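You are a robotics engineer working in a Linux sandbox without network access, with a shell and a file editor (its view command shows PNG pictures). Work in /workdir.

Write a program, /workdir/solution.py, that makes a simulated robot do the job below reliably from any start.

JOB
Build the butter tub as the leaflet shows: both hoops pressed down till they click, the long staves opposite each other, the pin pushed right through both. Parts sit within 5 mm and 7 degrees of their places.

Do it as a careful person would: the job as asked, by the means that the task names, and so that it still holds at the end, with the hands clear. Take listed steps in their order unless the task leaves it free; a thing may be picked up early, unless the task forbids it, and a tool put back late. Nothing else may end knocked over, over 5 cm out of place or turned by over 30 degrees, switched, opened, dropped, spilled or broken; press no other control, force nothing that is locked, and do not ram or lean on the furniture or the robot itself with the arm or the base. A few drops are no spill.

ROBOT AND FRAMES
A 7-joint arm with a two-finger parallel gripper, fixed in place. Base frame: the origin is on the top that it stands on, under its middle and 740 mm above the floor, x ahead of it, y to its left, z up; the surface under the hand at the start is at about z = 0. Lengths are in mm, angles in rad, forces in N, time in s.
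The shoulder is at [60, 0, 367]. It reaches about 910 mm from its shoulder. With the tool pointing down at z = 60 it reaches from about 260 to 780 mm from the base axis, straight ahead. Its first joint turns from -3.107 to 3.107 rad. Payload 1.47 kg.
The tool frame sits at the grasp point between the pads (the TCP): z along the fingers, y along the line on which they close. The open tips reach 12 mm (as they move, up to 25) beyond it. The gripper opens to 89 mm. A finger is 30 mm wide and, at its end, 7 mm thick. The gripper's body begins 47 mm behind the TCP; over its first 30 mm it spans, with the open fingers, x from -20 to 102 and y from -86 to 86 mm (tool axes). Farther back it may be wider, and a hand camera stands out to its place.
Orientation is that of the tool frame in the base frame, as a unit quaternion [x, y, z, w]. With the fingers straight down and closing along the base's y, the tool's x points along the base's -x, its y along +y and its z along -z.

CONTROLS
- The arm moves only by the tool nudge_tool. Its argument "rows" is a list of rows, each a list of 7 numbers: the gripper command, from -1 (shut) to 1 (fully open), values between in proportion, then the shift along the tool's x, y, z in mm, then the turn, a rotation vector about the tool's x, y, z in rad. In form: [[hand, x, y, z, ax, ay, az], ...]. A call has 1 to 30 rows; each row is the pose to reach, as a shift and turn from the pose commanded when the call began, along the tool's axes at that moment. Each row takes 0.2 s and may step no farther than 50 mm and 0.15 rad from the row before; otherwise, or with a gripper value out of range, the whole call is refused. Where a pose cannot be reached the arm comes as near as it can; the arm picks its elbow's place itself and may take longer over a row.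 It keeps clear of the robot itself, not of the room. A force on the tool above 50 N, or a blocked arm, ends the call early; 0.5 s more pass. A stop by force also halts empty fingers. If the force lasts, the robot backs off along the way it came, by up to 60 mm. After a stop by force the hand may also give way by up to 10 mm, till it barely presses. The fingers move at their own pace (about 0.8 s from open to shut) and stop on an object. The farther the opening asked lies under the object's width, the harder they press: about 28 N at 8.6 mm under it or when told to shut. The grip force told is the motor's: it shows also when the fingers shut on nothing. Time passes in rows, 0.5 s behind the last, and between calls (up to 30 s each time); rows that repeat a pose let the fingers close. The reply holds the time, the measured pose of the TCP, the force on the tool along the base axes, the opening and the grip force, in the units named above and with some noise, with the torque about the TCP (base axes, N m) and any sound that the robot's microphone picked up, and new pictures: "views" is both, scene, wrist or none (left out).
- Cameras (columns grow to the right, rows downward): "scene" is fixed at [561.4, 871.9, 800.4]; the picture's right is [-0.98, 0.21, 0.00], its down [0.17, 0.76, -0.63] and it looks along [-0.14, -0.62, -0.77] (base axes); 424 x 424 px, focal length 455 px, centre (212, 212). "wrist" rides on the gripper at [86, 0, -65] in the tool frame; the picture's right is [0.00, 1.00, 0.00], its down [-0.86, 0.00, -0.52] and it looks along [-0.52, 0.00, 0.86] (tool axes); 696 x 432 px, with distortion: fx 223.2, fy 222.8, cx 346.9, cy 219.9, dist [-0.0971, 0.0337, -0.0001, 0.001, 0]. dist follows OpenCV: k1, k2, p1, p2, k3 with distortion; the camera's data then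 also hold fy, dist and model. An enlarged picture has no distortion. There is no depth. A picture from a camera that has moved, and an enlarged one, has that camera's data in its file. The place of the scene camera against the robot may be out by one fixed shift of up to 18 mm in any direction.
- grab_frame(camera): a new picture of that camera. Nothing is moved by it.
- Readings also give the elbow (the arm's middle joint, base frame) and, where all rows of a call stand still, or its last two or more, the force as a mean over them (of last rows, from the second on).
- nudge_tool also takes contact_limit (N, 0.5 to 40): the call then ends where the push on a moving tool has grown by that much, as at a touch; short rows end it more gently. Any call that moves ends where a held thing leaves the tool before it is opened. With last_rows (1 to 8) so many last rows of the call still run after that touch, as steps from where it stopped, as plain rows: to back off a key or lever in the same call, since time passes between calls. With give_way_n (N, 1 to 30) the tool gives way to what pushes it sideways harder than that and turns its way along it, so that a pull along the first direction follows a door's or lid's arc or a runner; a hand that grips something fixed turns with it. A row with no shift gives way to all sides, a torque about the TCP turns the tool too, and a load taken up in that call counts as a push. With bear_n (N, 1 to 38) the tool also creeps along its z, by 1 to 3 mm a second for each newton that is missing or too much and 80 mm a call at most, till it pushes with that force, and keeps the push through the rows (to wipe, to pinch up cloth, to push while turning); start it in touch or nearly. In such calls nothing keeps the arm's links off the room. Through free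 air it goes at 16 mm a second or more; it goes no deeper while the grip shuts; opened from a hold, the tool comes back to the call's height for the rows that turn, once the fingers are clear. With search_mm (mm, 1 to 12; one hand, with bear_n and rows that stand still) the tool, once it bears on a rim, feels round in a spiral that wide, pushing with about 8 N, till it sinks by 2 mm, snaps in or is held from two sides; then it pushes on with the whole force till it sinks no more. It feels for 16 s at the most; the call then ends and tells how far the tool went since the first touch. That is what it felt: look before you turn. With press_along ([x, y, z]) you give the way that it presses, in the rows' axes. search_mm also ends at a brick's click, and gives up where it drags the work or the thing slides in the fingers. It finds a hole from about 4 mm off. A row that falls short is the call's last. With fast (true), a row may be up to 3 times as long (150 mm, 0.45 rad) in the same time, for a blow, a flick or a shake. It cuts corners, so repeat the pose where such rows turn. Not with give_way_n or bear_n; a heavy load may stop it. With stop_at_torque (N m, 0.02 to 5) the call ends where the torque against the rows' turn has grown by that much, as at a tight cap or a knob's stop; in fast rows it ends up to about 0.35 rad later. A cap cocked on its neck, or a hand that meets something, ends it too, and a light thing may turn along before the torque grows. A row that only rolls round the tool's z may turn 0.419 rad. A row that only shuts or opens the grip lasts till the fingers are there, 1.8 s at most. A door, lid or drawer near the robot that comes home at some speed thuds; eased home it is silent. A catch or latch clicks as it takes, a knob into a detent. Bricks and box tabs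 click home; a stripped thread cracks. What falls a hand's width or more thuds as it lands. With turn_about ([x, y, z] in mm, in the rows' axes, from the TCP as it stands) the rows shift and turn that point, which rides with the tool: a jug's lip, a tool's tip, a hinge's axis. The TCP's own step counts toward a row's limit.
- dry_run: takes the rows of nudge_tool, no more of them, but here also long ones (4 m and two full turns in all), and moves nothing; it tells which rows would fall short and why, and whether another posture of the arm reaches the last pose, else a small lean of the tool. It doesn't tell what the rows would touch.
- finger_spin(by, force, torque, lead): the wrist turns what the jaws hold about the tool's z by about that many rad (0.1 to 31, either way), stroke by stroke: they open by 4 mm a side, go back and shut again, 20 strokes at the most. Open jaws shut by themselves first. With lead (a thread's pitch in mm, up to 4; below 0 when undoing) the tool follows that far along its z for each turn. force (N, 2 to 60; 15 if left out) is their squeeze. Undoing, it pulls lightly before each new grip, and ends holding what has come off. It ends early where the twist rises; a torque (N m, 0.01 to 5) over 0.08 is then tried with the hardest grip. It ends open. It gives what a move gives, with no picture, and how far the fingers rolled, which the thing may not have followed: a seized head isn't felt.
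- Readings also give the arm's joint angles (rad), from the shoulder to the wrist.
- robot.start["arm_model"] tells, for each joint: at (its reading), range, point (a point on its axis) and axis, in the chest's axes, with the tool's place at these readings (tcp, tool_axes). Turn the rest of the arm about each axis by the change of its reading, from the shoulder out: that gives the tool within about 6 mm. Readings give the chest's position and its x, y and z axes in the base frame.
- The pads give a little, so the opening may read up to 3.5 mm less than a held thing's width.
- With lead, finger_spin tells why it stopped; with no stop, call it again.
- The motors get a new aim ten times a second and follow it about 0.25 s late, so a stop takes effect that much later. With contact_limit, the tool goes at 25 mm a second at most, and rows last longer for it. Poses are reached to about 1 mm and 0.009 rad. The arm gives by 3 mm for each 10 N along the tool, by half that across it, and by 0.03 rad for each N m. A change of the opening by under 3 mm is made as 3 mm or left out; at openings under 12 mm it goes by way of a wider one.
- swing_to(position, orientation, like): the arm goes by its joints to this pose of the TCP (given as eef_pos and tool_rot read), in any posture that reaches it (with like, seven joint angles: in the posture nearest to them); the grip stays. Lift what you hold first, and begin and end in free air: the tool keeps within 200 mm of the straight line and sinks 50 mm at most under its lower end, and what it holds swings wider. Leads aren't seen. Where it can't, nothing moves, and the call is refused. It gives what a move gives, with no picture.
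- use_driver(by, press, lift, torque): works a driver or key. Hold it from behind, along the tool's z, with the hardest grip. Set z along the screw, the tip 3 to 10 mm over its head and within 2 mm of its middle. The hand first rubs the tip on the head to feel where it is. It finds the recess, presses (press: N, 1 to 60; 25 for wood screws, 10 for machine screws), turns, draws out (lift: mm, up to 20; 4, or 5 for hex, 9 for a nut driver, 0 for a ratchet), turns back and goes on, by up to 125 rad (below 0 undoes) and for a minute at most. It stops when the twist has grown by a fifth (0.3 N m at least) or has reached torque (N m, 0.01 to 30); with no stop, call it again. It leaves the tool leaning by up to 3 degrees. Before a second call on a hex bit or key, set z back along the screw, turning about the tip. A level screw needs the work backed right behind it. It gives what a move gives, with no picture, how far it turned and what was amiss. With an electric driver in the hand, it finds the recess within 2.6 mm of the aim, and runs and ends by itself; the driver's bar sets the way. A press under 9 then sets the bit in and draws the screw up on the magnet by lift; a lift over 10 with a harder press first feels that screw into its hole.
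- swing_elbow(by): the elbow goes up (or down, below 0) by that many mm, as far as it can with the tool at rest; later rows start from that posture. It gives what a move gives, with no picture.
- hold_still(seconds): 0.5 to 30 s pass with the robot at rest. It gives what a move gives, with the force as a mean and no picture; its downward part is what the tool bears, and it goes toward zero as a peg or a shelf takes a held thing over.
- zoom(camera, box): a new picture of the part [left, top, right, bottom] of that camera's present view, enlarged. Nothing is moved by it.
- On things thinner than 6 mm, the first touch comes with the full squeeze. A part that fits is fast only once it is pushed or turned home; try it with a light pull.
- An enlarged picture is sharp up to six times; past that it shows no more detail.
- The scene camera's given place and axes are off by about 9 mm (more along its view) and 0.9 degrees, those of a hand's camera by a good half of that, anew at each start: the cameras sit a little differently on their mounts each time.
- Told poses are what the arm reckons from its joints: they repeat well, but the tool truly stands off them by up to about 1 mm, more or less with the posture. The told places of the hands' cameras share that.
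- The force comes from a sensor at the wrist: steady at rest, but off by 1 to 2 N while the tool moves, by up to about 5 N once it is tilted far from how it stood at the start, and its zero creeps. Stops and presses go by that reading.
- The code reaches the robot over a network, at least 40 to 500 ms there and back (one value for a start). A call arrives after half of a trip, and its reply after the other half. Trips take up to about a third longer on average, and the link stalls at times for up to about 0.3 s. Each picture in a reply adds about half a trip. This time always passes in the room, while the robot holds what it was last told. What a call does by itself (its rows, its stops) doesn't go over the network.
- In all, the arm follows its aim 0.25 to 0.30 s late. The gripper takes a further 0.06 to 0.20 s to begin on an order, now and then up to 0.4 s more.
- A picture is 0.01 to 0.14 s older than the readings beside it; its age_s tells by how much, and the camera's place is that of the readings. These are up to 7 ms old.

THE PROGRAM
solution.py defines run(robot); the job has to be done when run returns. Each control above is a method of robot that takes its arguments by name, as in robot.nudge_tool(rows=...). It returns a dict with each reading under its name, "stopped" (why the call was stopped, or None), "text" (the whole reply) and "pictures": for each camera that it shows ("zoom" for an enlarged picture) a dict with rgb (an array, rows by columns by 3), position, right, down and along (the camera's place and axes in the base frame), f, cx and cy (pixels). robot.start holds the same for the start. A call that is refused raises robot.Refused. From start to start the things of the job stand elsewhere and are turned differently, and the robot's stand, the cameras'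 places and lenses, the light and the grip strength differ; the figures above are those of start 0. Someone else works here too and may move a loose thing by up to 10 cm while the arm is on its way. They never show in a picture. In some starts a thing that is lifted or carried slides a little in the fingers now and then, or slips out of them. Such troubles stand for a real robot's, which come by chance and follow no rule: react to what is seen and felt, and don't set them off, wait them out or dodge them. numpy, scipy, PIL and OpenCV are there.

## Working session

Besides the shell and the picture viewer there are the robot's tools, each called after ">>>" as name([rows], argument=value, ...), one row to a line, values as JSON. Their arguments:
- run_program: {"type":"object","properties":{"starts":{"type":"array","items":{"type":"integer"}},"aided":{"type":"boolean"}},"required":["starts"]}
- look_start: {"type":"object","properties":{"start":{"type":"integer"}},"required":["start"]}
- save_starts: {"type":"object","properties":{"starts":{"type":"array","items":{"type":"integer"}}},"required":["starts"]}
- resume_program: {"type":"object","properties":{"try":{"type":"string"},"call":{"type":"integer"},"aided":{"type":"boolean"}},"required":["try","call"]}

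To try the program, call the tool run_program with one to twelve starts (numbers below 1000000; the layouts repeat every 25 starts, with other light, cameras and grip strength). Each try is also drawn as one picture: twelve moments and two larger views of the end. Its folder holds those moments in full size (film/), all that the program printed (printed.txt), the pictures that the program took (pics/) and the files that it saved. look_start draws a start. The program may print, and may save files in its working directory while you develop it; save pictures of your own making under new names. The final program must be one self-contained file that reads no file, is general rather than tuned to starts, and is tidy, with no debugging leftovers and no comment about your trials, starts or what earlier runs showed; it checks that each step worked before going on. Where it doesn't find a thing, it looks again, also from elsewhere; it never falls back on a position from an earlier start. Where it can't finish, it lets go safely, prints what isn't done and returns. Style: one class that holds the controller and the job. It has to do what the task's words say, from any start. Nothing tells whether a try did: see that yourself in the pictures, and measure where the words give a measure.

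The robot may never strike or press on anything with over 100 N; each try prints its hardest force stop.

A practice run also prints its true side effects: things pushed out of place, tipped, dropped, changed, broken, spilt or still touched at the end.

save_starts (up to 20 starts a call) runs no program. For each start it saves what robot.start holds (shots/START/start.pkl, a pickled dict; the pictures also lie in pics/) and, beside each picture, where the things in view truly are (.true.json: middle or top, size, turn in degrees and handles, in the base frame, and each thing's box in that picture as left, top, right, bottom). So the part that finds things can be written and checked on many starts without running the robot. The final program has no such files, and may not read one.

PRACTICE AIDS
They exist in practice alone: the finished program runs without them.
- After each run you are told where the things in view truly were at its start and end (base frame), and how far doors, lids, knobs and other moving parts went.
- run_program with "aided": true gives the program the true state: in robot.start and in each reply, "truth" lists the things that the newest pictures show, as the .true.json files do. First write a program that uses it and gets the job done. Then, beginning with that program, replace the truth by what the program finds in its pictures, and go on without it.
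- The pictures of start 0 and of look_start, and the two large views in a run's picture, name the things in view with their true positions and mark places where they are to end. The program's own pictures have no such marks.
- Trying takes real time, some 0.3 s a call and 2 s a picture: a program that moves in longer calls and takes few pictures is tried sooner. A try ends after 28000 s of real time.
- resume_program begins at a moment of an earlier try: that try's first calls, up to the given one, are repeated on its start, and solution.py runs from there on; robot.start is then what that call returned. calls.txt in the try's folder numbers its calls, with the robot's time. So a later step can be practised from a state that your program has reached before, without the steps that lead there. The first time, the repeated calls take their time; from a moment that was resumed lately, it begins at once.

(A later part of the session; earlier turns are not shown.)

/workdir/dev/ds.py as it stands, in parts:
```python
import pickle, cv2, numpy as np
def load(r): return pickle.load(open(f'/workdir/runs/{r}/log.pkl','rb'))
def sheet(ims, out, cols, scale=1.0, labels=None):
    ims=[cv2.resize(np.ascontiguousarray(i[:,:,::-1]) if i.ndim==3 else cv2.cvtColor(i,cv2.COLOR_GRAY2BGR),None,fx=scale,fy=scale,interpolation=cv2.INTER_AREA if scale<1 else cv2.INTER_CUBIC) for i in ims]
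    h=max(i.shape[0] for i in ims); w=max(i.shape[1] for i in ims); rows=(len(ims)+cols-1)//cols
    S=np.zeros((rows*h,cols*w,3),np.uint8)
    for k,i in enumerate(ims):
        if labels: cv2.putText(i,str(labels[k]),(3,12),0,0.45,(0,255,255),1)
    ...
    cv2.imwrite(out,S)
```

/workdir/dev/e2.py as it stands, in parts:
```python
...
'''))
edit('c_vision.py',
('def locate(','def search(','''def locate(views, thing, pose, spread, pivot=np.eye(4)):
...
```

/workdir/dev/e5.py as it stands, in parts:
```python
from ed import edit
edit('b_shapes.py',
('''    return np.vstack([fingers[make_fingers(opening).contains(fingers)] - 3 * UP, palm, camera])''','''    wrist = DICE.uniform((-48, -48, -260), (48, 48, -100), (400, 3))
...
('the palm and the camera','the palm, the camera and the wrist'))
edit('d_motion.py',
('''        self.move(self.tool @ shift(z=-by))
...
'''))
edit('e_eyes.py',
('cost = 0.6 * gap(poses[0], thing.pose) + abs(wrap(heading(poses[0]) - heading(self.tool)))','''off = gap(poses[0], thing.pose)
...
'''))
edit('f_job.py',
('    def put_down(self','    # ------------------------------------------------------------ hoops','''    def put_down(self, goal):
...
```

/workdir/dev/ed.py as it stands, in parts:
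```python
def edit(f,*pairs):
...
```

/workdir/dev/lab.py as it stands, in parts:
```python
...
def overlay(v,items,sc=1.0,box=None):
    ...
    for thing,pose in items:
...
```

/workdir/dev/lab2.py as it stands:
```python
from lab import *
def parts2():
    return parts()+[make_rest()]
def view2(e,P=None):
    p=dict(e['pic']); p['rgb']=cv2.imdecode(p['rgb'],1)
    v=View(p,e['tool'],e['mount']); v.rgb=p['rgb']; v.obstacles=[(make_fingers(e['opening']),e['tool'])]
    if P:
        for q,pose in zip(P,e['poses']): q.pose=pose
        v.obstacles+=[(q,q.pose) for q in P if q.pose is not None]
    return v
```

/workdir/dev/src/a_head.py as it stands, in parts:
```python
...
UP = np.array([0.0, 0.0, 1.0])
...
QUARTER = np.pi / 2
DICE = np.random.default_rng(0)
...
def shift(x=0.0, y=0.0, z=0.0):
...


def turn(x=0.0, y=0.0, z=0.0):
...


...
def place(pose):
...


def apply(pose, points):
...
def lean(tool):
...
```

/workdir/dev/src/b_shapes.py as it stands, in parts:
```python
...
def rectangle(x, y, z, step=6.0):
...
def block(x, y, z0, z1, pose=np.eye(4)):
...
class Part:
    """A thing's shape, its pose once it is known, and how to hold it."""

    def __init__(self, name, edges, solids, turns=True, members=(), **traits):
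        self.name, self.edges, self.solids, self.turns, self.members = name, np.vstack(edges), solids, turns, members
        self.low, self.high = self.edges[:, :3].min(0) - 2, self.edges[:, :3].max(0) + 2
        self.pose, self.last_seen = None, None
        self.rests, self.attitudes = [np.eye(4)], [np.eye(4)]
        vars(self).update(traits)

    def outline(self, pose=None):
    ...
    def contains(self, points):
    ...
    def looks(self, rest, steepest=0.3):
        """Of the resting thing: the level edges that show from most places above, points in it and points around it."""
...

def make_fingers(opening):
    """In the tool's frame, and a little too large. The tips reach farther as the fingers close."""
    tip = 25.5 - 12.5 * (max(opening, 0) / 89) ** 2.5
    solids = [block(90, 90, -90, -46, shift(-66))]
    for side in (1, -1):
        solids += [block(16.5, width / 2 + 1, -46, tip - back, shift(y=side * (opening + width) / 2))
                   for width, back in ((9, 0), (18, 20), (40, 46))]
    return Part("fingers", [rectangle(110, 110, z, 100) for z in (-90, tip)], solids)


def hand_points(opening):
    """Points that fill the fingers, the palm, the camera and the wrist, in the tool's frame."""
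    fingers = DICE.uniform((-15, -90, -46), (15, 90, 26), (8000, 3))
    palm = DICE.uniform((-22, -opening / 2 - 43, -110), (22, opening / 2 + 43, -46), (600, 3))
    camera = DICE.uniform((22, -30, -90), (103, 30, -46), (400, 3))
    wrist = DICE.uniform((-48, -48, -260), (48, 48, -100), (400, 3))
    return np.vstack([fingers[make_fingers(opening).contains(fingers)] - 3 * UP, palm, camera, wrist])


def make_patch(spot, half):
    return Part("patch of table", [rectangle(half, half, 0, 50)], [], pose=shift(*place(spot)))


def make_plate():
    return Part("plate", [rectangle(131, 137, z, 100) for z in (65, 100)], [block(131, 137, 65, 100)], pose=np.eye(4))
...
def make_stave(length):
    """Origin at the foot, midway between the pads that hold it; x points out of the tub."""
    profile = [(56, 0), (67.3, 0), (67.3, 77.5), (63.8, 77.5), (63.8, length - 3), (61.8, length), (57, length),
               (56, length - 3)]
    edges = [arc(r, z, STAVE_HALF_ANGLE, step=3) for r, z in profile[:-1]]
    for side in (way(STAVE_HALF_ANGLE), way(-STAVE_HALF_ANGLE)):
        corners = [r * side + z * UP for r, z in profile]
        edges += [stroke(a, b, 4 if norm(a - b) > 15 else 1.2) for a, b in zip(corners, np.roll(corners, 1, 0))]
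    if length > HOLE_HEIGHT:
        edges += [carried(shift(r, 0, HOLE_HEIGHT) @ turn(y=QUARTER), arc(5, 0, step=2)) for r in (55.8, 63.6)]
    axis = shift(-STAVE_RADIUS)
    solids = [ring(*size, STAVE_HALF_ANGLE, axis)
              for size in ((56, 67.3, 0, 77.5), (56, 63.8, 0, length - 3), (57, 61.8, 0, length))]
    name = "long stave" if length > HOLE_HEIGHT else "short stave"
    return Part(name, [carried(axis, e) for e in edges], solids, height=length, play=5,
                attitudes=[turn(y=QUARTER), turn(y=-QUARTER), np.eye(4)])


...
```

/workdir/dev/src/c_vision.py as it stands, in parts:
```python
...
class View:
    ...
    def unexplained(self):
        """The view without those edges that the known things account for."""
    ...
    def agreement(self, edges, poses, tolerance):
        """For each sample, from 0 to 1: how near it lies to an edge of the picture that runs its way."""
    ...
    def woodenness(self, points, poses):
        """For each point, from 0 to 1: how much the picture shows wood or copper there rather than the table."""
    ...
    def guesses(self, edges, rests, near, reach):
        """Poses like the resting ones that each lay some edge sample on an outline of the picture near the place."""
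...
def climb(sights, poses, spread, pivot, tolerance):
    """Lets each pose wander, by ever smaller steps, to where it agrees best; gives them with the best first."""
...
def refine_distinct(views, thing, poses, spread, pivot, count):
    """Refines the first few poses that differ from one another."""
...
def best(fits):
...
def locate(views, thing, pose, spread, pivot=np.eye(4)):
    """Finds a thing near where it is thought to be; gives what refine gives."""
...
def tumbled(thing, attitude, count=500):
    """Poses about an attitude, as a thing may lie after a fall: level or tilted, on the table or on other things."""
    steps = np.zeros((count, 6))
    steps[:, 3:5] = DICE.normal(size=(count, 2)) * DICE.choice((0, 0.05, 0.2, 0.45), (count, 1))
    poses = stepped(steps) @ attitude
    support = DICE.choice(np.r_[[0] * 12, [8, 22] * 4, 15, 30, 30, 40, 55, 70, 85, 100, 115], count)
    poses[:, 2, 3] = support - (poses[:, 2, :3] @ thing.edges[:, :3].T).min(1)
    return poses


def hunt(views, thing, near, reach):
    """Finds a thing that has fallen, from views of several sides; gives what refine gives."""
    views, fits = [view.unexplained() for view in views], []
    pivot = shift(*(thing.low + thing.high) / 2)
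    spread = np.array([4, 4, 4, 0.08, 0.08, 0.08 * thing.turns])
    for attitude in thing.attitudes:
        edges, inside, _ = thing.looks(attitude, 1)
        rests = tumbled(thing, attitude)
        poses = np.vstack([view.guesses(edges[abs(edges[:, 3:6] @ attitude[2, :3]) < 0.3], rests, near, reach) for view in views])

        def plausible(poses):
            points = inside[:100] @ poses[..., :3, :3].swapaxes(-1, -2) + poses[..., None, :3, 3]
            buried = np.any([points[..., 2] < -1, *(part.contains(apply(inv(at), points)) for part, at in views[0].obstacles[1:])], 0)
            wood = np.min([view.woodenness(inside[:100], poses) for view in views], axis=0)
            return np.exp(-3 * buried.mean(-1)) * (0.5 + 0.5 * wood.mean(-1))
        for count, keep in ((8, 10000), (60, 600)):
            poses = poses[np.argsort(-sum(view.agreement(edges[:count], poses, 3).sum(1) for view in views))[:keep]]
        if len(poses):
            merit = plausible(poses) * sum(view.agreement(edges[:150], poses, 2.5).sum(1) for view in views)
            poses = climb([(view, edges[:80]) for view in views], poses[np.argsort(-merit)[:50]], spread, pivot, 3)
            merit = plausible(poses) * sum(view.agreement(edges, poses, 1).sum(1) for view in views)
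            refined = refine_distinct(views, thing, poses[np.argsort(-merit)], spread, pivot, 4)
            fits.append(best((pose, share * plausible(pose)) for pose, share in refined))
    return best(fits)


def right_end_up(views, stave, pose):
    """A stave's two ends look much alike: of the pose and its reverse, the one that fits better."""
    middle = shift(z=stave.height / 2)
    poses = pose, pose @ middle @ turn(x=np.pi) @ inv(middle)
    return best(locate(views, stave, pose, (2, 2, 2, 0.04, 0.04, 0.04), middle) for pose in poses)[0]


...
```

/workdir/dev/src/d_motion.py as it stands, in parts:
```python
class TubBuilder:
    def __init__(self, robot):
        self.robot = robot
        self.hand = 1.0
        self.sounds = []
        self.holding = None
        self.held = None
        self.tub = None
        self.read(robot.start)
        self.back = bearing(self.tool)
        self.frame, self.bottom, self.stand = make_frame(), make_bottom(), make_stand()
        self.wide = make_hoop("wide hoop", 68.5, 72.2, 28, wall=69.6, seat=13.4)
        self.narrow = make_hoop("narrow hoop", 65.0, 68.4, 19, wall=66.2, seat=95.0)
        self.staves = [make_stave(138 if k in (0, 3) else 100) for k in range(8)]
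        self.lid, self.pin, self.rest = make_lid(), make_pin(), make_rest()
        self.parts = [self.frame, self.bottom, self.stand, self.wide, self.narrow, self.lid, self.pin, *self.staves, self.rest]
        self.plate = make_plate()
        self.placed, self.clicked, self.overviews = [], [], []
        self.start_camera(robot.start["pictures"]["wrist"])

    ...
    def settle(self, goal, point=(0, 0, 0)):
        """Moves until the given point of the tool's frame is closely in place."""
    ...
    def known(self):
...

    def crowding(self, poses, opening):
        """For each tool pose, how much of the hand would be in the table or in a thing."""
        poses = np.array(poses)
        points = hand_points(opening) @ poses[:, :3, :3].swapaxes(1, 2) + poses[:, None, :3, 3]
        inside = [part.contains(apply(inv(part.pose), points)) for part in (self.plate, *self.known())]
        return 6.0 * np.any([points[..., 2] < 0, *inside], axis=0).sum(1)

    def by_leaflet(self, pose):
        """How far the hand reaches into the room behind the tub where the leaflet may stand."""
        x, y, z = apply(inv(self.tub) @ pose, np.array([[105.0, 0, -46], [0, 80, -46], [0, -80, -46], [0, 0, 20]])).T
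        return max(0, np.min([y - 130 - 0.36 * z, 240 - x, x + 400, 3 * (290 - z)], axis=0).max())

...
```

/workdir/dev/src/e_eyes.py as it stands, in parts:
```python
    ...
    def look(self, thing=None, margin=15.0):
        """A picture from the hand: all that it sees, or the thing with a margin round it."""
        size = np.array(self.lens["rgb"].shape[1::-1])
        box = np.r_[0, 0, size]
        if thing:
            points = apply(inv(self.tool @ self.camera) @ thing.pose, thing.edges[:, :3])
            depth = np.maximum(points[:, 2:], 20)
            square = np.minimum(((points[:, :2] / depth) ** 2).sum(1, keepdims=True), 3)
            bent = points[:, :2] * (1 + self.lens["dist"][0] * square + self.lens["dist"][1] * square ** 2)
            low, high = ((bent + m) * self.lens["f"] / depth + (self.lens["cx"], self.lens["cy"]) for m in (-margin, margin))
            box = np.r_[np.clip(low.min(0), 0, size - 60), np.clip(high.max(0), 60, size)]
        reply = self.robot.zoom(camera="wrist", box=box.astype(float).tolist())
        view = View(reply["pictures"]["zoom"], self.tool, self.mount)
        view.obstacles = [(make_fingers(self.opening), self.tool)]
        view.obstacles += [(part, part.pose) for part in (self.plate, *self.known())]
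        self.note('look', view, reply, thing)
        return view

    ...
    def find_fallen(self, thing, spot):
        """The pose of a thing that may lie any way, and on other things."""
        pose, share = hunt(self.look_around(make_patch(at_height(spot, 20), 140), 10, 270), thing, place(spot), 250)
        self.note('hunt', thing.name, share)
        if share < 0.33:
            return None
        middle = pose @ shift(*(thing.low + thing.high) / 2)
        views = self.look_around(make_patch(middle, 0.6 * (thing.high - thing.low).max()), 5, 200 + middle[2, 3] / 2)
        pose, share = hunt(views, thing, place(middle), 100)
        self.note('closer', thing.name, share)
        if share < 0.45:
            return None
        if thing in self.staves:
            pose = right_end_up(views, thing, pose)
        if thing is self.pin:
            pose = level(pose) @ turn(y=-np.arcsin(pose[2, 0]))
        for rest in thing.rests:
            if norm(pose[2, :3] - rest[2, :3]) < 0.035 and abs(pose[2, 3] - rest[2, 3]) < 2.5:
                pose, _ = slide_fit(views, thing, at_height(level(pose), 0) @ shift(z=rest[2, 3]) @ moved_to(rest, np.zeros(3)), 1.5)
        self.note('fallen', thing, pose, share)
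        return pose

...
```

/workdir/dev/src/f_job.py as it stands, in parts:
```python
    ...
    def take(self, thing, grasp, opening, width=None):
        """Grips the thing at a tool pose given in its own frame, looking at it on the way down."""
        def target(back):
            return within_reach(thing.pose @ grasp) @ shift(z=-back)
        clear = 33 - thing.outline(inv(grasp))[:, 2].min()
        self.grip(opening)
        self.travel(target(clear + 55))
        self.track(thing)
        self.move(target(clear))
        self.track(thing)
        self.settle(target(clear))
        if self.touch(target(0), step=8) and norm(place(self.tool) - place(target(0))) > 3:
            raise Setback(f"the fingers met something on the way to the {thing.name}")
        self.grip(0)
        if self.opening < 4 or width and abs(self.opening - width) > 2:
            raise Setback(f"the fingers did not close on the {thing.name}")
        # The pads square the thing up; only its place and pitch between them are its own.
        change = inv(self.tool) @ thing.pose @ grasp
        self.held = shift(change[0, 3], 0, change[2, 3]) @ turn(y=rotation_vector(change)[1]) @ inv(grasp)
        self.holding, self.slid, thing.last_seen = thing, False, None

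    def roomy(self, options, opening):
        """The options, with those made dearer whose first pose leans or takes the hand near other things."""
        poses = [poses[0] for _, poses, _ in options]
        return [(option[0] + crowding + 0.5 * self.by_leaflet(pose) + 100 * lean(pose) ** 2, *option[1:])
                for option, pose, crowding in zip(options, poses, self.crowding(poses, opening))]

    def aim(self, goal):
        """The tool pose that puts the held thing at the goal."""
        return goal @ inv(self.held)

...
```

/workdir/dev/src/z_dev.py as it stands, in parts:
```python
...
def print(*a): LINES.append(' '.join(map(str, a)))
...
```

```bash
cd /workdir; grep -n -i "contact\|stopp" runs/057_start324/calls.txt | tail -12 | cut -c1-300; head -c 1500 runs/057_start324/calls.txt; cat dev/lab.py
```

```text
1 0.9 s nudge_tool
2 6.2 s nudge_tool
3 6.4 s zoom
4 12.0 s nudge_tool
5 13.3 s swing_to
6 15.4 s nudge_tool
7 18.1 s nudge_tool
8 18.3 s zoom
9 18.7 s zoom
10 22.0 s nudge_tool
11 22.2 s zoom
12 25.3 s nudge_tool
13 25.5 s zoom
14 29.3 s nudge_tool
15 29.5 s zoom
16 30.9 s nudge_tool
17 33.9 s nudge_tool
18 34.1 s zoom
19 35.4 s nudge_tool
20 38.5 s nudge_tool
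21 38.8 s zoom
22 39.1 s zoom
23 49.3 s nudge_tool
24 49.5 s zoom
25 52.5 s nudge_tool
26 52.7 s zoom
27 55.4 s nudge_tool
28 55.6 s zoom
29 58.3 s nudge_tool
30 58.5 s zoom
31 67.8 s nudge_tool
32 69.0 s nudge_tool
33 69.2 s zoom
34 71.7 s nudge_tool
35 73.5 s nudge_tool
36 74.7 s nudge_tool
37 74.8 s zoom
38 77.1 s nudge_tool
39 82.7 s nudge_tool
40 87.8 s nudge_tool
41 88.0 s zoom
42 90.5 s nudge_tool
43 90.7 s zoom
44 93.4 s nudge_tool
45 93.6 s zoom
46 96.3 s nudge_tool
47 96.5 s zoom
48 115.3 s nudge_tool
49 116.4 s nudge_tool
50 116.5 s zoom
51 119.7 s nudge_tool
52 119.8 s zoom
53 122.6 s nudge_tool
54 122.7 s zoom
55 125.4 s nudge_tool
56 125.6 s zoom
57 135.9 s nudge_tool
58 136.1 s zoom
59 138.1 s nudge_tool
60 138.3 s zoom
61 141.0 s nudge_tool
62 141.2 s zoom
63 143.9 s nudge_tool
64 144.1 s zoom
65 153.6 s nudge_tool
66 156.5 s nudge_tool
67 157.8 s nudge_tool
68 158.0 s zoom
69 160.9 s nudge_tool
70 161.1 s zoom
71 164.6 s nudge_tool
72 164.8 s zoom
73 167.5 s nudge_tool
74 167.7 s zoom
75 178.2 s nudge_tool
76 180.7 s nudge_tool
77 181.9 s nudge_tool
78 182.0 s zoom
79 184.3 s nudge_tool
80 184.5 s zoomfrom ds import *
import glob,time
np.set_printoptions(precision=2,suppress=True,linewidth=170)
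for f in ('a_head','b_shapes','c_vision'): exec(compile(open(f'/workdir/dev/src/{f}.py').read(),f,'exec'))
def told_mount(d):
    p=d['start']['pictures']['wrist']; T=np.eye(4); T[:3]=np.c_[p['right'],p['down'],p['along'],p['position']]
    tool=shift(*d['start']['eef_pos']); tool[:3,:3]=Rotation.from_quat(d['start']['tool_rot']).as_matrix()
    M=inv(tool)@T; M[:3,:3]=Rotation.from_matrix(M[:3,:3]).as_matrix(); return M
def flat(p):
    if 'dist' not in p: return p
    K=np.array([[p['f'],0,p['cx']-.5],[0,p['fy'],p['cy']-.5],[0,0,1]]); N=K.copy(); N[0,0]=N[1,1]=f=205
    return dict(p,rgb=cv2.undistort(p['rgb'],K,np.array(p['dist']),None,N),f=f)
def edgepic(v,rgb):
    im=(rgb*0.7).astype(np.uint8); q=v.pixels.astype(int); im[q[:,1],q[:,0]]=(255,255,255); return im
def start_mount(d):
    p=d['start']['pictures']['wrist']; R=np.c_[p['right'],p['down'],p['along']]
    return shift(*R.T@(np.array(p['position'])-d['start']['eef_pos']))
def parts():
    return [make_frame(),make_bottom(),make_stand(),make_hoop("wide hoop",68.5,72.2,28),make_hoop("narrow hoop",65.0,68.4,19),make_lid(),make_pin(),*[make_stave(138 if k in (0,3) else 100) for k in range(8)]]
def view_of(e,mount,P=None):
    p=flat(e['pic']); v=View(p,e['tool'],mount); v.rgb=p['rgb']; v.obstacles=[(make_fingers(e['opening']),e['tool'])]
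    if P:
        for q,pose in zip(P,e['poses']): q.pose=pose
        v.obstacles+=[(q,q.pose) for q in P if q.pose is not None]
    return v
def overlay(v,items,sc=1.0,box=None):
    im=cv2.resize(v.rgb,None,fx=sc,fy=sc,interpolation=cv2.INTER_CUBIC)
    for thing,pose in items:
        ed=v.in_sight(thing,pose); u=v.project(ed,pose)[0]; a=v.agreement(ed,pose,.5)
        for p,g in zip(u,a): cv2.circle(im,tuple(np.int32(((p+.5)*sc-.5)*16)),15,(0,255,0) if g>.5 else (255,0,255),-1,cv2.LINE_AA,4)
    return im
def calibrate(views,base,mount):
    sets=[]
    for v in views:
        pose,s=search(v,base,[np.eye(4)]) if 0 else locate([v],base,(10,10,6,.01,.01,.03))
        pose,s=refine([v],base,pose,np.array([5,5,5,.03,.03,.03]))
        sets.append((v,v.project(base.edges[::10],pose)[0],s))
    def misfit(x):
        out=[]
        for v,u,s in sets:
            v.pose=v.hand@mount@stepped(x[:6]); out.append(v.project(base.edges[::10],base.pose@shift(*x[6:8])@turn(z=x[8]))[0]-u)
        return np.ravel(out)
    r=least_squares(misfit,np.zeros(9),x_scale='jac'); misfit(r.x)
    base.pose=base.pose@shift(*r.x[6:8])@turn(z=r.x[8])
    return mount@stepped(r.x[:6]),r,[s for _,_,s in sets]
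def true_bottom(d):
    t=[t for e in d['log'] for t in e['truth'] if t['name']=='tub bottom'][0]; return shift(*t['centre'][:2])@turn(z=np.radians(t['yaw']))
RUNS=['046_start28','046_start49','046_start40','045_start29','040_start27','041_start30','043_start33']
MOUNTS=pickle.load(open('/workdir/dev/mounts.pkl','rb'))
def true_pose(thing,t):
    c,a=np.array(t['centre']),np.radians(t['yaw'])
    if 'hoop' in thing.name: return shift(*c[:2],t['foot_top_z'][0])
    if thing.name=='locking pin': return shift(*c)@turn(z=a)@turn(y=-.028 if c[2]<10 else -.021 if 110<c[2]<128 else 0)
    if thing.name.endswith('stave'): return shift(*c[:2],t['foot_top_z'][0])@turn(z=a-QUARTER)@shift(1.0)
    return shift(*c[:2],t['foot_top_z'][0])@turn(z=a)
def mine(thing,ts):
    ts=sorted([t for t in ts if t['name']==thing.name],key=lambda t:norm((t['centre']-place(thing.pose))[:2])); return ts[0] if ts else None
```

View /workdir/runs/057_start324/film.png

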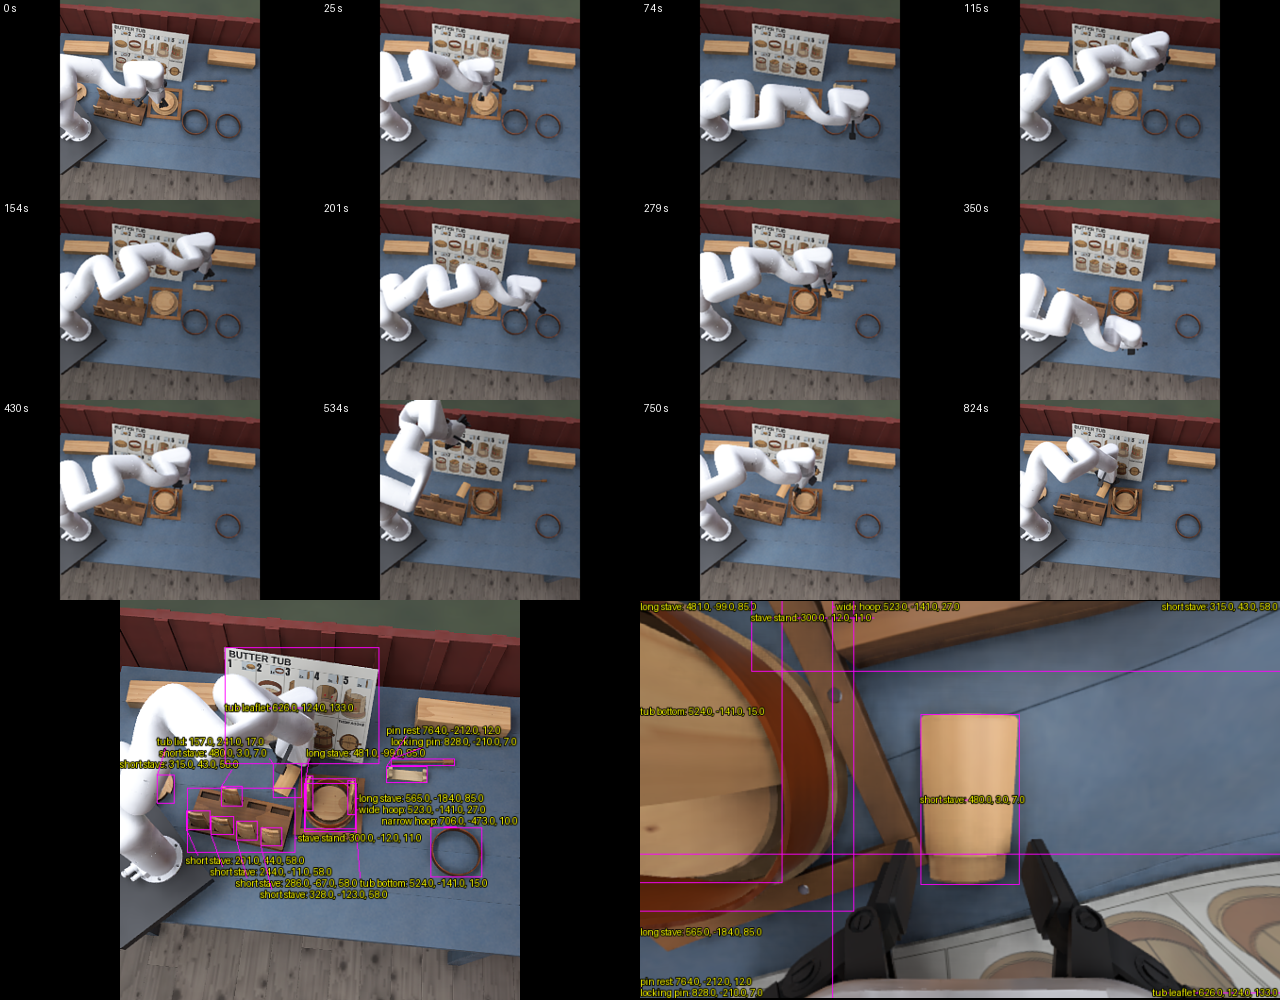

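```bash
cd /workdir/dev; export OMP_NUM_THREADS=1 OPENBLAS_NUM_THREADS=1; grep -n "def sheet" -A14 ds.py | head -30; grep -n "def load" -A6 ds.py; cat > t22.py <<'E'
from lab2 import *
d=load('057_start309'); L=d['log']
def views(idx):
    P=parts2(); out=[]
    for i in idx:
        v=view2(L[i],P); v.obstacles.insert(1,(make_plate(),np.eye(4))); out.append(v)
    return P,out
ims=[]
for idx in ((59,60,61),(62,63,64)):
    P,vs=views(idx); th=[p for p in P if p.name=='long stave' and p.pose is None][0]
    t=[t for t in L[idx[0]]['truth'] if t['name']=='long stave' and t['tilt']>20][0]
    pose,s=hunt(vs,th,np.array(t['centre']),100); print(s,apply(pose,np.array([0,0,69.])),t['centre'],t['tilt'],pose[2])
    ims+=[overlay(v,[(th,pose)]) for v in vs]
sheet(ims,'/tmp/a.png',3)
E
python t22.py
```

```text
3:def sheet(ims, out, cols, scale=1.0, labels=None):
4-    ims=[cv2.resize(np.ascontiguousarray(i[:,:,::-1]) if i.ndim==3 else cv2.cvtColor(i,cv2.COLOR_GRAY2BGR),None,fx=scale,fy=scale,interpolation=cv2.INTER_AREA if scale<1 else cv2.INTER_CUBIC) for i in ims]
5-    h=max(i.shape[0] for i in ims); w=max(i.shape[1] for i in ims); rows=(len(ims)+cols-1)//cols
6-    S=np.zeros((rows*h,cols*w,3),np.uint8)
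7-    for k,i in enumerate(ims):
8-        if labels: cv2.putText(i,str(labels[k]),(3,12),0,0.45,(0,255,255),1)
9-        S[k//cols*h:k//cols*h+i.shape[0],k%cols*w:k%cols*w+i.shape[1]]=i
10-    cv2.imwrite(out,S)
2:def load(r): return pickle.load(open(f'/workdir/runs/{r}/log.pkl','rb'))
3-def sheet(ims, out, cols, scale=1.0, labels=None):
4-    ims=[cv2.resize(np.ascontiguousarray(i[:,:,::-1]) if i.ndim==3 else cv2.cvtColor(i,cv2.COLOR_GRAY2BGR),None,fx=scale,fy=scale,interpolation=cv2.INTER_AREA if scale<1 else cv2.INTER_CUBIC) for i in ims]
5-    h=max(i.shape[0] for i in ims); w=max(i.shape[1] for i in ims); rows=(len(ims)+cols-1)//cols
6-    S=np.zeros((rows*h,cols*w,3),np.uint8)
7-    for k,i in enumerate(ims):
8-        if labels: cv2.putText(i,str(labels[k]),(3,12),0,0.45,(0,255,255),1)
0.7242054826922762 [ 323.24 -144.51   65.09] [323.0, -145.0, 66.0] 70 [ 0.47  0.81  0.35 40.88]
0.4106274792662838 [ 319.54 -146.85   71.17] [323.0, -145.0, 66.0] 70 [ 0.58  0.72  0.37 45.58]
```

View /tmp/a.png

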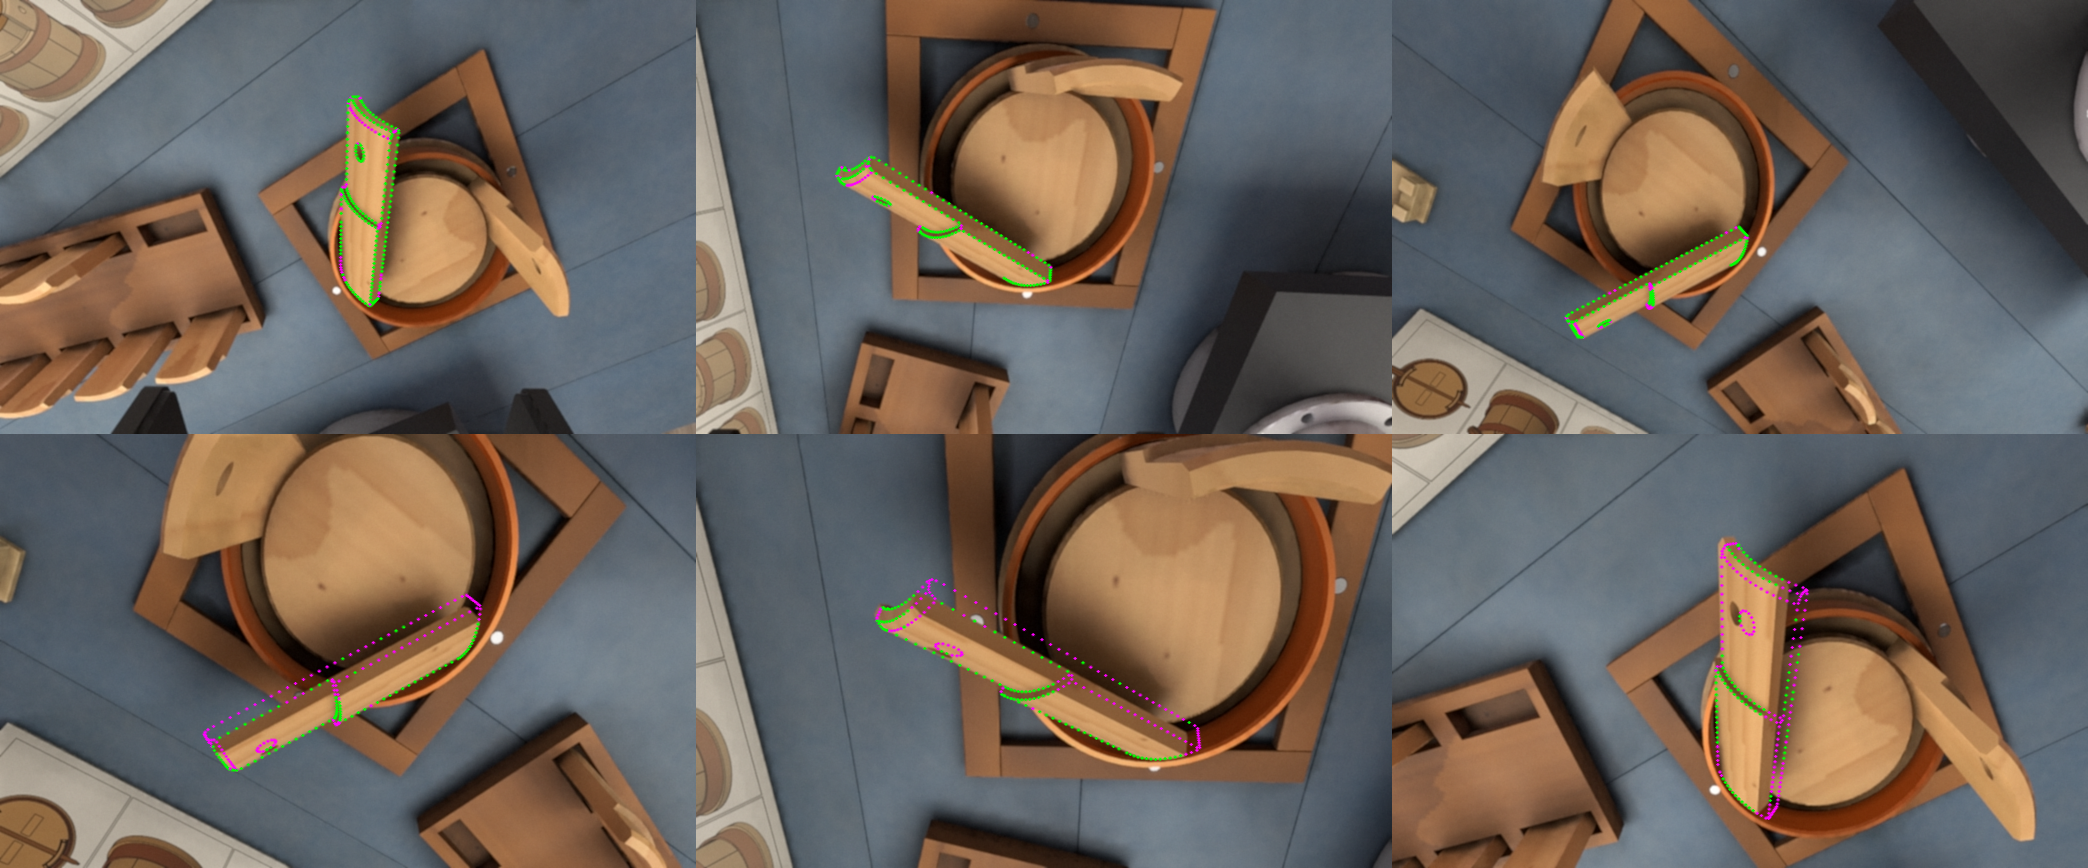

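```bash
cd /workdir/dev; export OMP_NUM_THREADS=1 OPENBLAS_NUM_THREADS=1; cat > e1.py <<'E'
from ed import edit
edit('c_vision.py',
("DICE.choice((0, 0.05, 0.2, 0.45), (count, 1))","DICE.choice((0, 0.05, 0.2, 0.45, 0.7), (count, 1))"),
("def hunt(","def right_end_up",'''def hunt(views, thing, near, reach, hunches=()):
    """Finds a thing that has fallen, from views of several sides; gives what refine gives."""
    views, fits = [view.unexplained() for view in views], []
    pivot, inside = shift(*(thing.low + thing.high) / 2), thing.looks(np.eye(4))[1][:100]
    spread = np.array([4, 4, 4, 0.08, 0.08, 0.08 * thing.turns])

    def plausible(poses):
        points = inside @ poses[..., :3, :3].swapaxes(-1, -2) + poses[..., None, :3, 3]
        buried = [points[..., 2] < -1, *(part.contains(apply(inv(at), points)) for part, at in views[0].obstacles[1:])]
        wood = np.min([view.woodenness(inside, poses) for view in views], axis=0)
        return np.exp(-3 * np.any(buried, axis=0).mean(-1)) * (0.5 + 0.5 * wood.mean(-1))

    def weighed(fits):
        return [(pose, share * plausible(pose)) for pose, share in fits]
    for attitude in thing.attitudes:
        edges, rests = thing.looks(attitude, 1)[0], tumbled(thing, attitude)
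        level_edges = edges[abs(edges[:, 3:6] @ attitude[2, :3]) < 0.3]
        poses = np.vstack([view.guesses(level_edges, rests, near, reach) for view in views])
        for count, keep in ((8, 10000), (60, 600)):
            poses = poses[np.argsort(-sum(view.agreement(edges[:count], poses, 3).sum(1) for view in views))[:keep]]
        if len(poses):
            merit = plausible(poses) * sum(view.agreement(edges[:150], poses, 2.5).sum(1) for view in views)
            poses = climb([(view, edges[:80]) for view in views], poses[np.argsort(-merit)[:50]], spread, pivot, 3)
            merit = plausible(poses) * sum(view.agreement(edges, poses, 1).sum(1) for view in views)
            fits += weighed(refine_distinct(views, thing, poses[np.argsort(-merit)], spread, pivot, 4))
    hunches = [*hunches, best(fits)[0]] if fits else hunches
    return best(fits + weighed(locate(views, thing, pose, 1.5 * spread, pivot) for pose in hunches))


'''))
edit('e_eyes.py',("hunt(views, thing, place(middle), 100)","hunt(views, thing, place(middle), 100, [pose])"))
edit('d_motion.py',
("    def crowding(","    def by_leaflet",'''    def crowding(self, poses, opening):
        """For each tool pose, how much the hand would be in the table or in a thing."""
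        poses, things = np.array(poses), (self.plate, *self.known())
        points = hand_points(opening) @ poses[:, :3, :3].swapaxes(1, 2) + poses[:, None, :3, 3]
        buried = np.any([points[..., 2] < 0, *(part.contains(apply(inv(part.pose), points)) for part in things)], axis=0)
        rims = np.vstack([part.outline() for part in things])
        rims = rims[cKDTree(poses[:, :3, 3]).query(rims)[0] < 90]
        struck = make_fingers(opening).contains((rims - poses[:, None, :3, 3]) @ poses[:, :3, :3])
        return 6.0 * buried.sum(1) + 100 * np.minimum(struck.sum(1), 3)

'''),
("self.placed, self.clicked, self.overviews = [], [], []","self.placed, self.clicked, self.overviews, self.failed_grips = [], [], [], []"))
edit('b_shapes.py',
("def make_fingers(","def make_patch",'''def make_fingers(opening):
    """In the tool's frame, and a little too large. The tips reach farther as the fingers close."""
    tip = 25.5 - 12.5 * (max(opening, 0) / 89) ** 2.5
    solids = [block(16.5, width / 2 + 1, -46, tip - back, shift(y=side * (opening + width) / 2))
              for width, back in ((9, 0), (18, 20), (40, 46)) for side in (1, -1)]
    return Part("fingers", [rectangle(17, 90, z, 100) for z in (-46, tip)], solids)


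def make_hand(opening):
    """The fingers with the palm, as they hide things from the hand's camera."""
    solids = [make_fingers(opening).contains, block(90, 90, -90, -46, shift(-66))]
    return Part("hand", [rectangle(110, 110, z, 100) for z in (-90, 26)], solids)


def hand_points(opening):
    """Points that fill the fingers, the palm, the camera and the wrist, in the tool's frame."""
    fingers = DICE.uniform((-15, -90, -46), (15, 90, 26), (8000, 3))
    palm = DICE.uniform((-22, -opening / 2 - 43, -110), (22, opening / 2 + 43, -46), (600, 3))
    camera = DICE.uniform((22, -30, -90), (103, 30, -46), (400, 3))
    wrist = DICE.uniform((-48, -48, -260), (48, 48, -100), (400, 3))
    return np.vstack([fingers[make_fingers(opening).contains(fingers)] - 3 * UP, palm, camera, wrist])


'''))
edit('e_eyes.py',("[(make_fingers(self.opening), self.tool)]","[(make_hand(self.opening), self.tool)]"))
edit('f_job.py',
('''        self.settle(target(clear))
''','''        self.settle(target(clear))
        self.failed_grips.append(target(0))
'''),
('''        # The pads square''','''        self.failed_grips.pop()
        # The pads square'''),
("    def roomy(","    def aim",'''    def roomy(self, options, opening):
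        """The options, made dearer where the first pose leans, takes the hand near other things or has failed before."""
        def failures(pose):
            return sum(norm(place(pose) - place(old)) < 14 and pose[:3, 2] @ old[:3, 2] > 0.8 for old in self.failed_grips)
        poses = [poses[0] for _, poses, _ in options]
        return [(cost + crowding + 0.5 * self.by_leaflet(pose) + 100 * lean(pose) ** 2 + 100 * failures(pose), *rest)
                for (cost, *rest), pose, crowding in zip(options, poses, self.crowding(poses, opening))]

'''))
E
python e1.py; sed -i 's/make_fingers(e/make_hand(e/' lab.py lab2.py; time python t22.py; cat t21.py
```

```text
0.4082120888262782 [ 322.55 -144.58   65.01] [323.0, -145.0, 66.0] 70 [ 0.47 -0.84 -0.29 84.91]
0.7410554762358259 [ 323.51 -144.62   65.81] [323.0, -145.0, 66.0] 70 [ 0.46  0.81  0.35 41.37]
from lab2 import *
import sys
cases=pickle.load(open('cases.pkl','rb')); ims=[];labs=[]
for s,n,es in cases:
    c=es[0]['case']; i=c['index']
    if not eval(sys.argv[1]): continue
    P=parts2(); thing=P[i]; out=f'{s} {n} {thing.name}'
    tr=c['truth'][0] if c['truth'] else None
    for k in (0,3):
        if len(es)<k+3: continue
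        vs=[view2(e,P) for e in es[k:k+3]]
        for v in vs: v.obstacles.insert(1,(make_plate(),np.eye(4)))
        t0=time.time(); fits=hunt(vs,thing,place(c['was']) if k==0 else np.array(tr['centre']),230 if k==0 else 100); pose,sh=best(fits)
        mid=np.array([-1.0,0,thing.high[2]/2-1]) if i>=7 else np.array([0,0,0 if i==6 else thing.high[2]/2-1])
        out+=f" | {np.array([f[1] for f in fits])} err {norm(apply(pose,mid)-tr['centre']):.1f} tilt {np.degrees(np.arccos(min(1,pose[2,2]))):.0f}/{tr['tilt']} {time.time()-t0:.0f}s"
        if k==0: ims.append(overlay(vs[1],[(thing,pose)])); labs.append(f'{s} {n}')
    print(out,flush=True)
sheet(ims,'a.png',4,.58,labs)
real	0m15.546s
user	0m14.270s
sys	0m1.240s
```

```bash
cd /workdir/dev; export OMP_NUM_THREADS=1 OPENBLAS_NUM_THREADS=1; cat > e2.py <<'E'
from ed import edit
edit('c_vision.py',
("    hunches = [*hunches, best","def calibrate",'''    for pose in [*hunches, best(fits)[0]] if fits else hunches:
        fits += weighed(locate(views, thing, pose @ twin, 1.5 * spread, pivot) for twin in thing.twins)
    return best(fits)


'''))
edit('b_shapes.py',
("        self.rests, self.attitudes = [np.eye(4)], [np.eye(4)]","        self.rests = self.attitudes = self.twins = [np.eye(4)]"),
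("attitudes=[turn(y=QUARTER), turn(y=-QUARTER), np.eye(4)])","attitudes=[turn(y=QUARTER), turn(y=-QUARTER), np.eye(4)], twins=[np.eye(4), shift(z=length) @ turn(x=np.pi)])"),
('''    """A thing's shape, its pose once it is known, and how to hold it."""''','''    """A thing's shape and, once it is known, its pose. Rests are the ways it may be laid out, attitudes
    the ways it may lie after a fall, and twins the turns after which it looks much the same."""'''))
edit('e_eyes.py',('''        if thing in self.staves:
            pose = right_end_up(views, thing, pose)
''',''))
E
python e2.py; cat > t23.py <<'E'
from lab2 import *
import sys
cases=pickle.load(open('cases.pkl','rb'))
for s,n,es in cases[int(sys.argv[1])::2]:
    c=es[0]['case']; i=c['index']
    P=parts2(); thing=P[i]; out=f'{s} {n} {thing.name}'
    tr=c['truth'][0] if c['truth'] else None; h=[]
    for k in (0,3):
        if len(es)<k+3: continue
        vs=[view2(e,P) for e in es[k:k+3]]
        for v in vs: v.obstacles.insert(1,(make_plate(),np.eye(4)))
        t0=time.time(); pose,sh=hunt(vs,thing,place(c['was']) if k==0 else np.array(tr['centre']),230 if k==0 else 100,h); h=[pose]
        mid=np.array([-1.0,0,thing.high[2]/2-1]) if i>=7 else np.array([0,0,0 if i==6 else thing.high[2]/2-1])
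        out+=f" | {sh:.2f} err {norm(apply(pose,mid)-tr['centre']):.1f} tilt {np.degrees(np.arccos(min(1,pose[2,2]))):.0f}/{tr['tilt']} {time.time()-t0:.0f}s"
    print(out,flush=True)
E
python t23.py 0 > /tmp/o0 & python t23.py 1 > /tmp/o1; wait; cat /tmp/o0 /tmp/o1; python t22.py; ./mk.sh
```

```text
201 20 wide hoop | 0.88 err 0.6 tilt 10/10 3s | 0.81 err 0.6 tilt 10/10 3s
201 48 long stave | 0.67 err 0.3 tilt 90/90 9s | 0.80 err 0.3 tilt 90/90 8s
201 72 tub lid | 0.77 err 0.9 tilt 1/0 3s | 0.80 err 1.1 tilt 0/0 4s
203 33 locking pin | 0.68 err 0.6 tilt 21/0 4s | 0.75 err 0.4 tilt 19/0 4s
203 55 long stave | 0.47 err 0.9 tilt 0/0 8s | 0.57 err 0.5 tilt 0/0 8s
203 79 tub lid | 0.72 err 0.6 tilt 0/0 3s | 0.77 err 0.9 tilt 0/0 4s
209 56 short stave | 0.65 err 1.3 tilt 89/90 9s | 0.82 err 0.6 tilt 90/90 8s
209 109 locking pin | 0.72 err 2.0 tilt 2/23 3s | 0.74 err 1.9 tilt 3/23 4s
210 88 narrow hoop | 0.79 err 1.6 tilt 0/0 3s | 0.84 err 1.5 tilt 0/0 3s
210 130 locking pin | 0.69 err 1.2 tilt 26/0 4s | 0.70 err 0.8 tilt 11/0 5s
216 26 long stave | 0.77 err 0.5 tilt 96/96 9s | 0.78 err 0.4 tilt 95/96 9s
216 103 tub lid | 0.76 err 1.7 tilt 0/0 4s | 0.77 err 1.4 tilt 0/0 4s
222 40 short stave | 0.69 err 1.7 tilt 0/0 9s | 0.78 err 1.8 tilt 0/0 9s
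222 103 tub lid | 0.76 err 1.0 tilt 22/23 4s | 0.81 err 0.9 tilt 22/23 4s
201 39 narrow hoop | 0.80 err 1.2 tilt 24/24 3s | 0.86 err 0.7 tilt 24/24 3s
201 57 short stave | 0.72 err 1.0 tilt 91/90 8s | 0.77 err 0.5 tilt 90/90 8s
203 20 wide hoop | 0.48 err 1.1 tilt 2/0 3s | 0.76 err 0.5 tilt 0/0 3s
203 46 narrow hoop | 0.68 err 1.5 tilt 1/0 3s | 0.77 err 1.3 tilt 0/0 3s
203 64 short stave | 0.71 err 1.0 tilt 89/90 8s | 0.78 err 1.0 tilt 90/90 9s
209 26 long stave | 0.79 err 0.3 tilt 92/91 9s | 0.81 err 0.5 tilt 91/91 9s
209 96 tub lid | 0.76 err 0.9 tilt 1/0 4s | 0.82 err 0.5 tilt 0/0 4s
210 54 short stave | 0.76 err 0.7 tilt 90/90 8s | 0.84 err 1.0 tilt 90/90 9s
210 103 tub lid | 0.79 err 0.5 tilt 3/3 4s | 0.80 err 0.7 tilt 3/3 4s
213 54 short stave | 0.74 err 0.2 tilt 89/90 8s | 0.79 err 0.4 tilt 89/90 9s
216 88 narrow hoop | 0.73 err 1.7 tilt 0/0 3s | 0.78 err 0.9 tilt 0/0 3s
216 116 locking pin | 0.70 err 1.5 tilt 13/157 4s | 0.71 err 0.9 tilt 33/157 4s
222 90 narrow hoop | 0.47 err 0.5 tilt 34/35 4s | 0.56 err 0.8 tilt 35/35 4s
222 116 locking pin | 0.67 err 1.9 tilt 2/23 3s | 0.71 err 1.8 tilt 9/23 4s
0.7188093217409424 [ 323.27 -144.59   65.46] [323.0, -145.0, 66.0] 70 [ 0.46  0.81  0.35 41.  ]
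0.7416235662535632 [ 323.51 -144.62   65.82] [323.0, -145.0, 66.0] 70 [ 0.46  0.81  0.35 41.39]
1586 ../../solution.py
```

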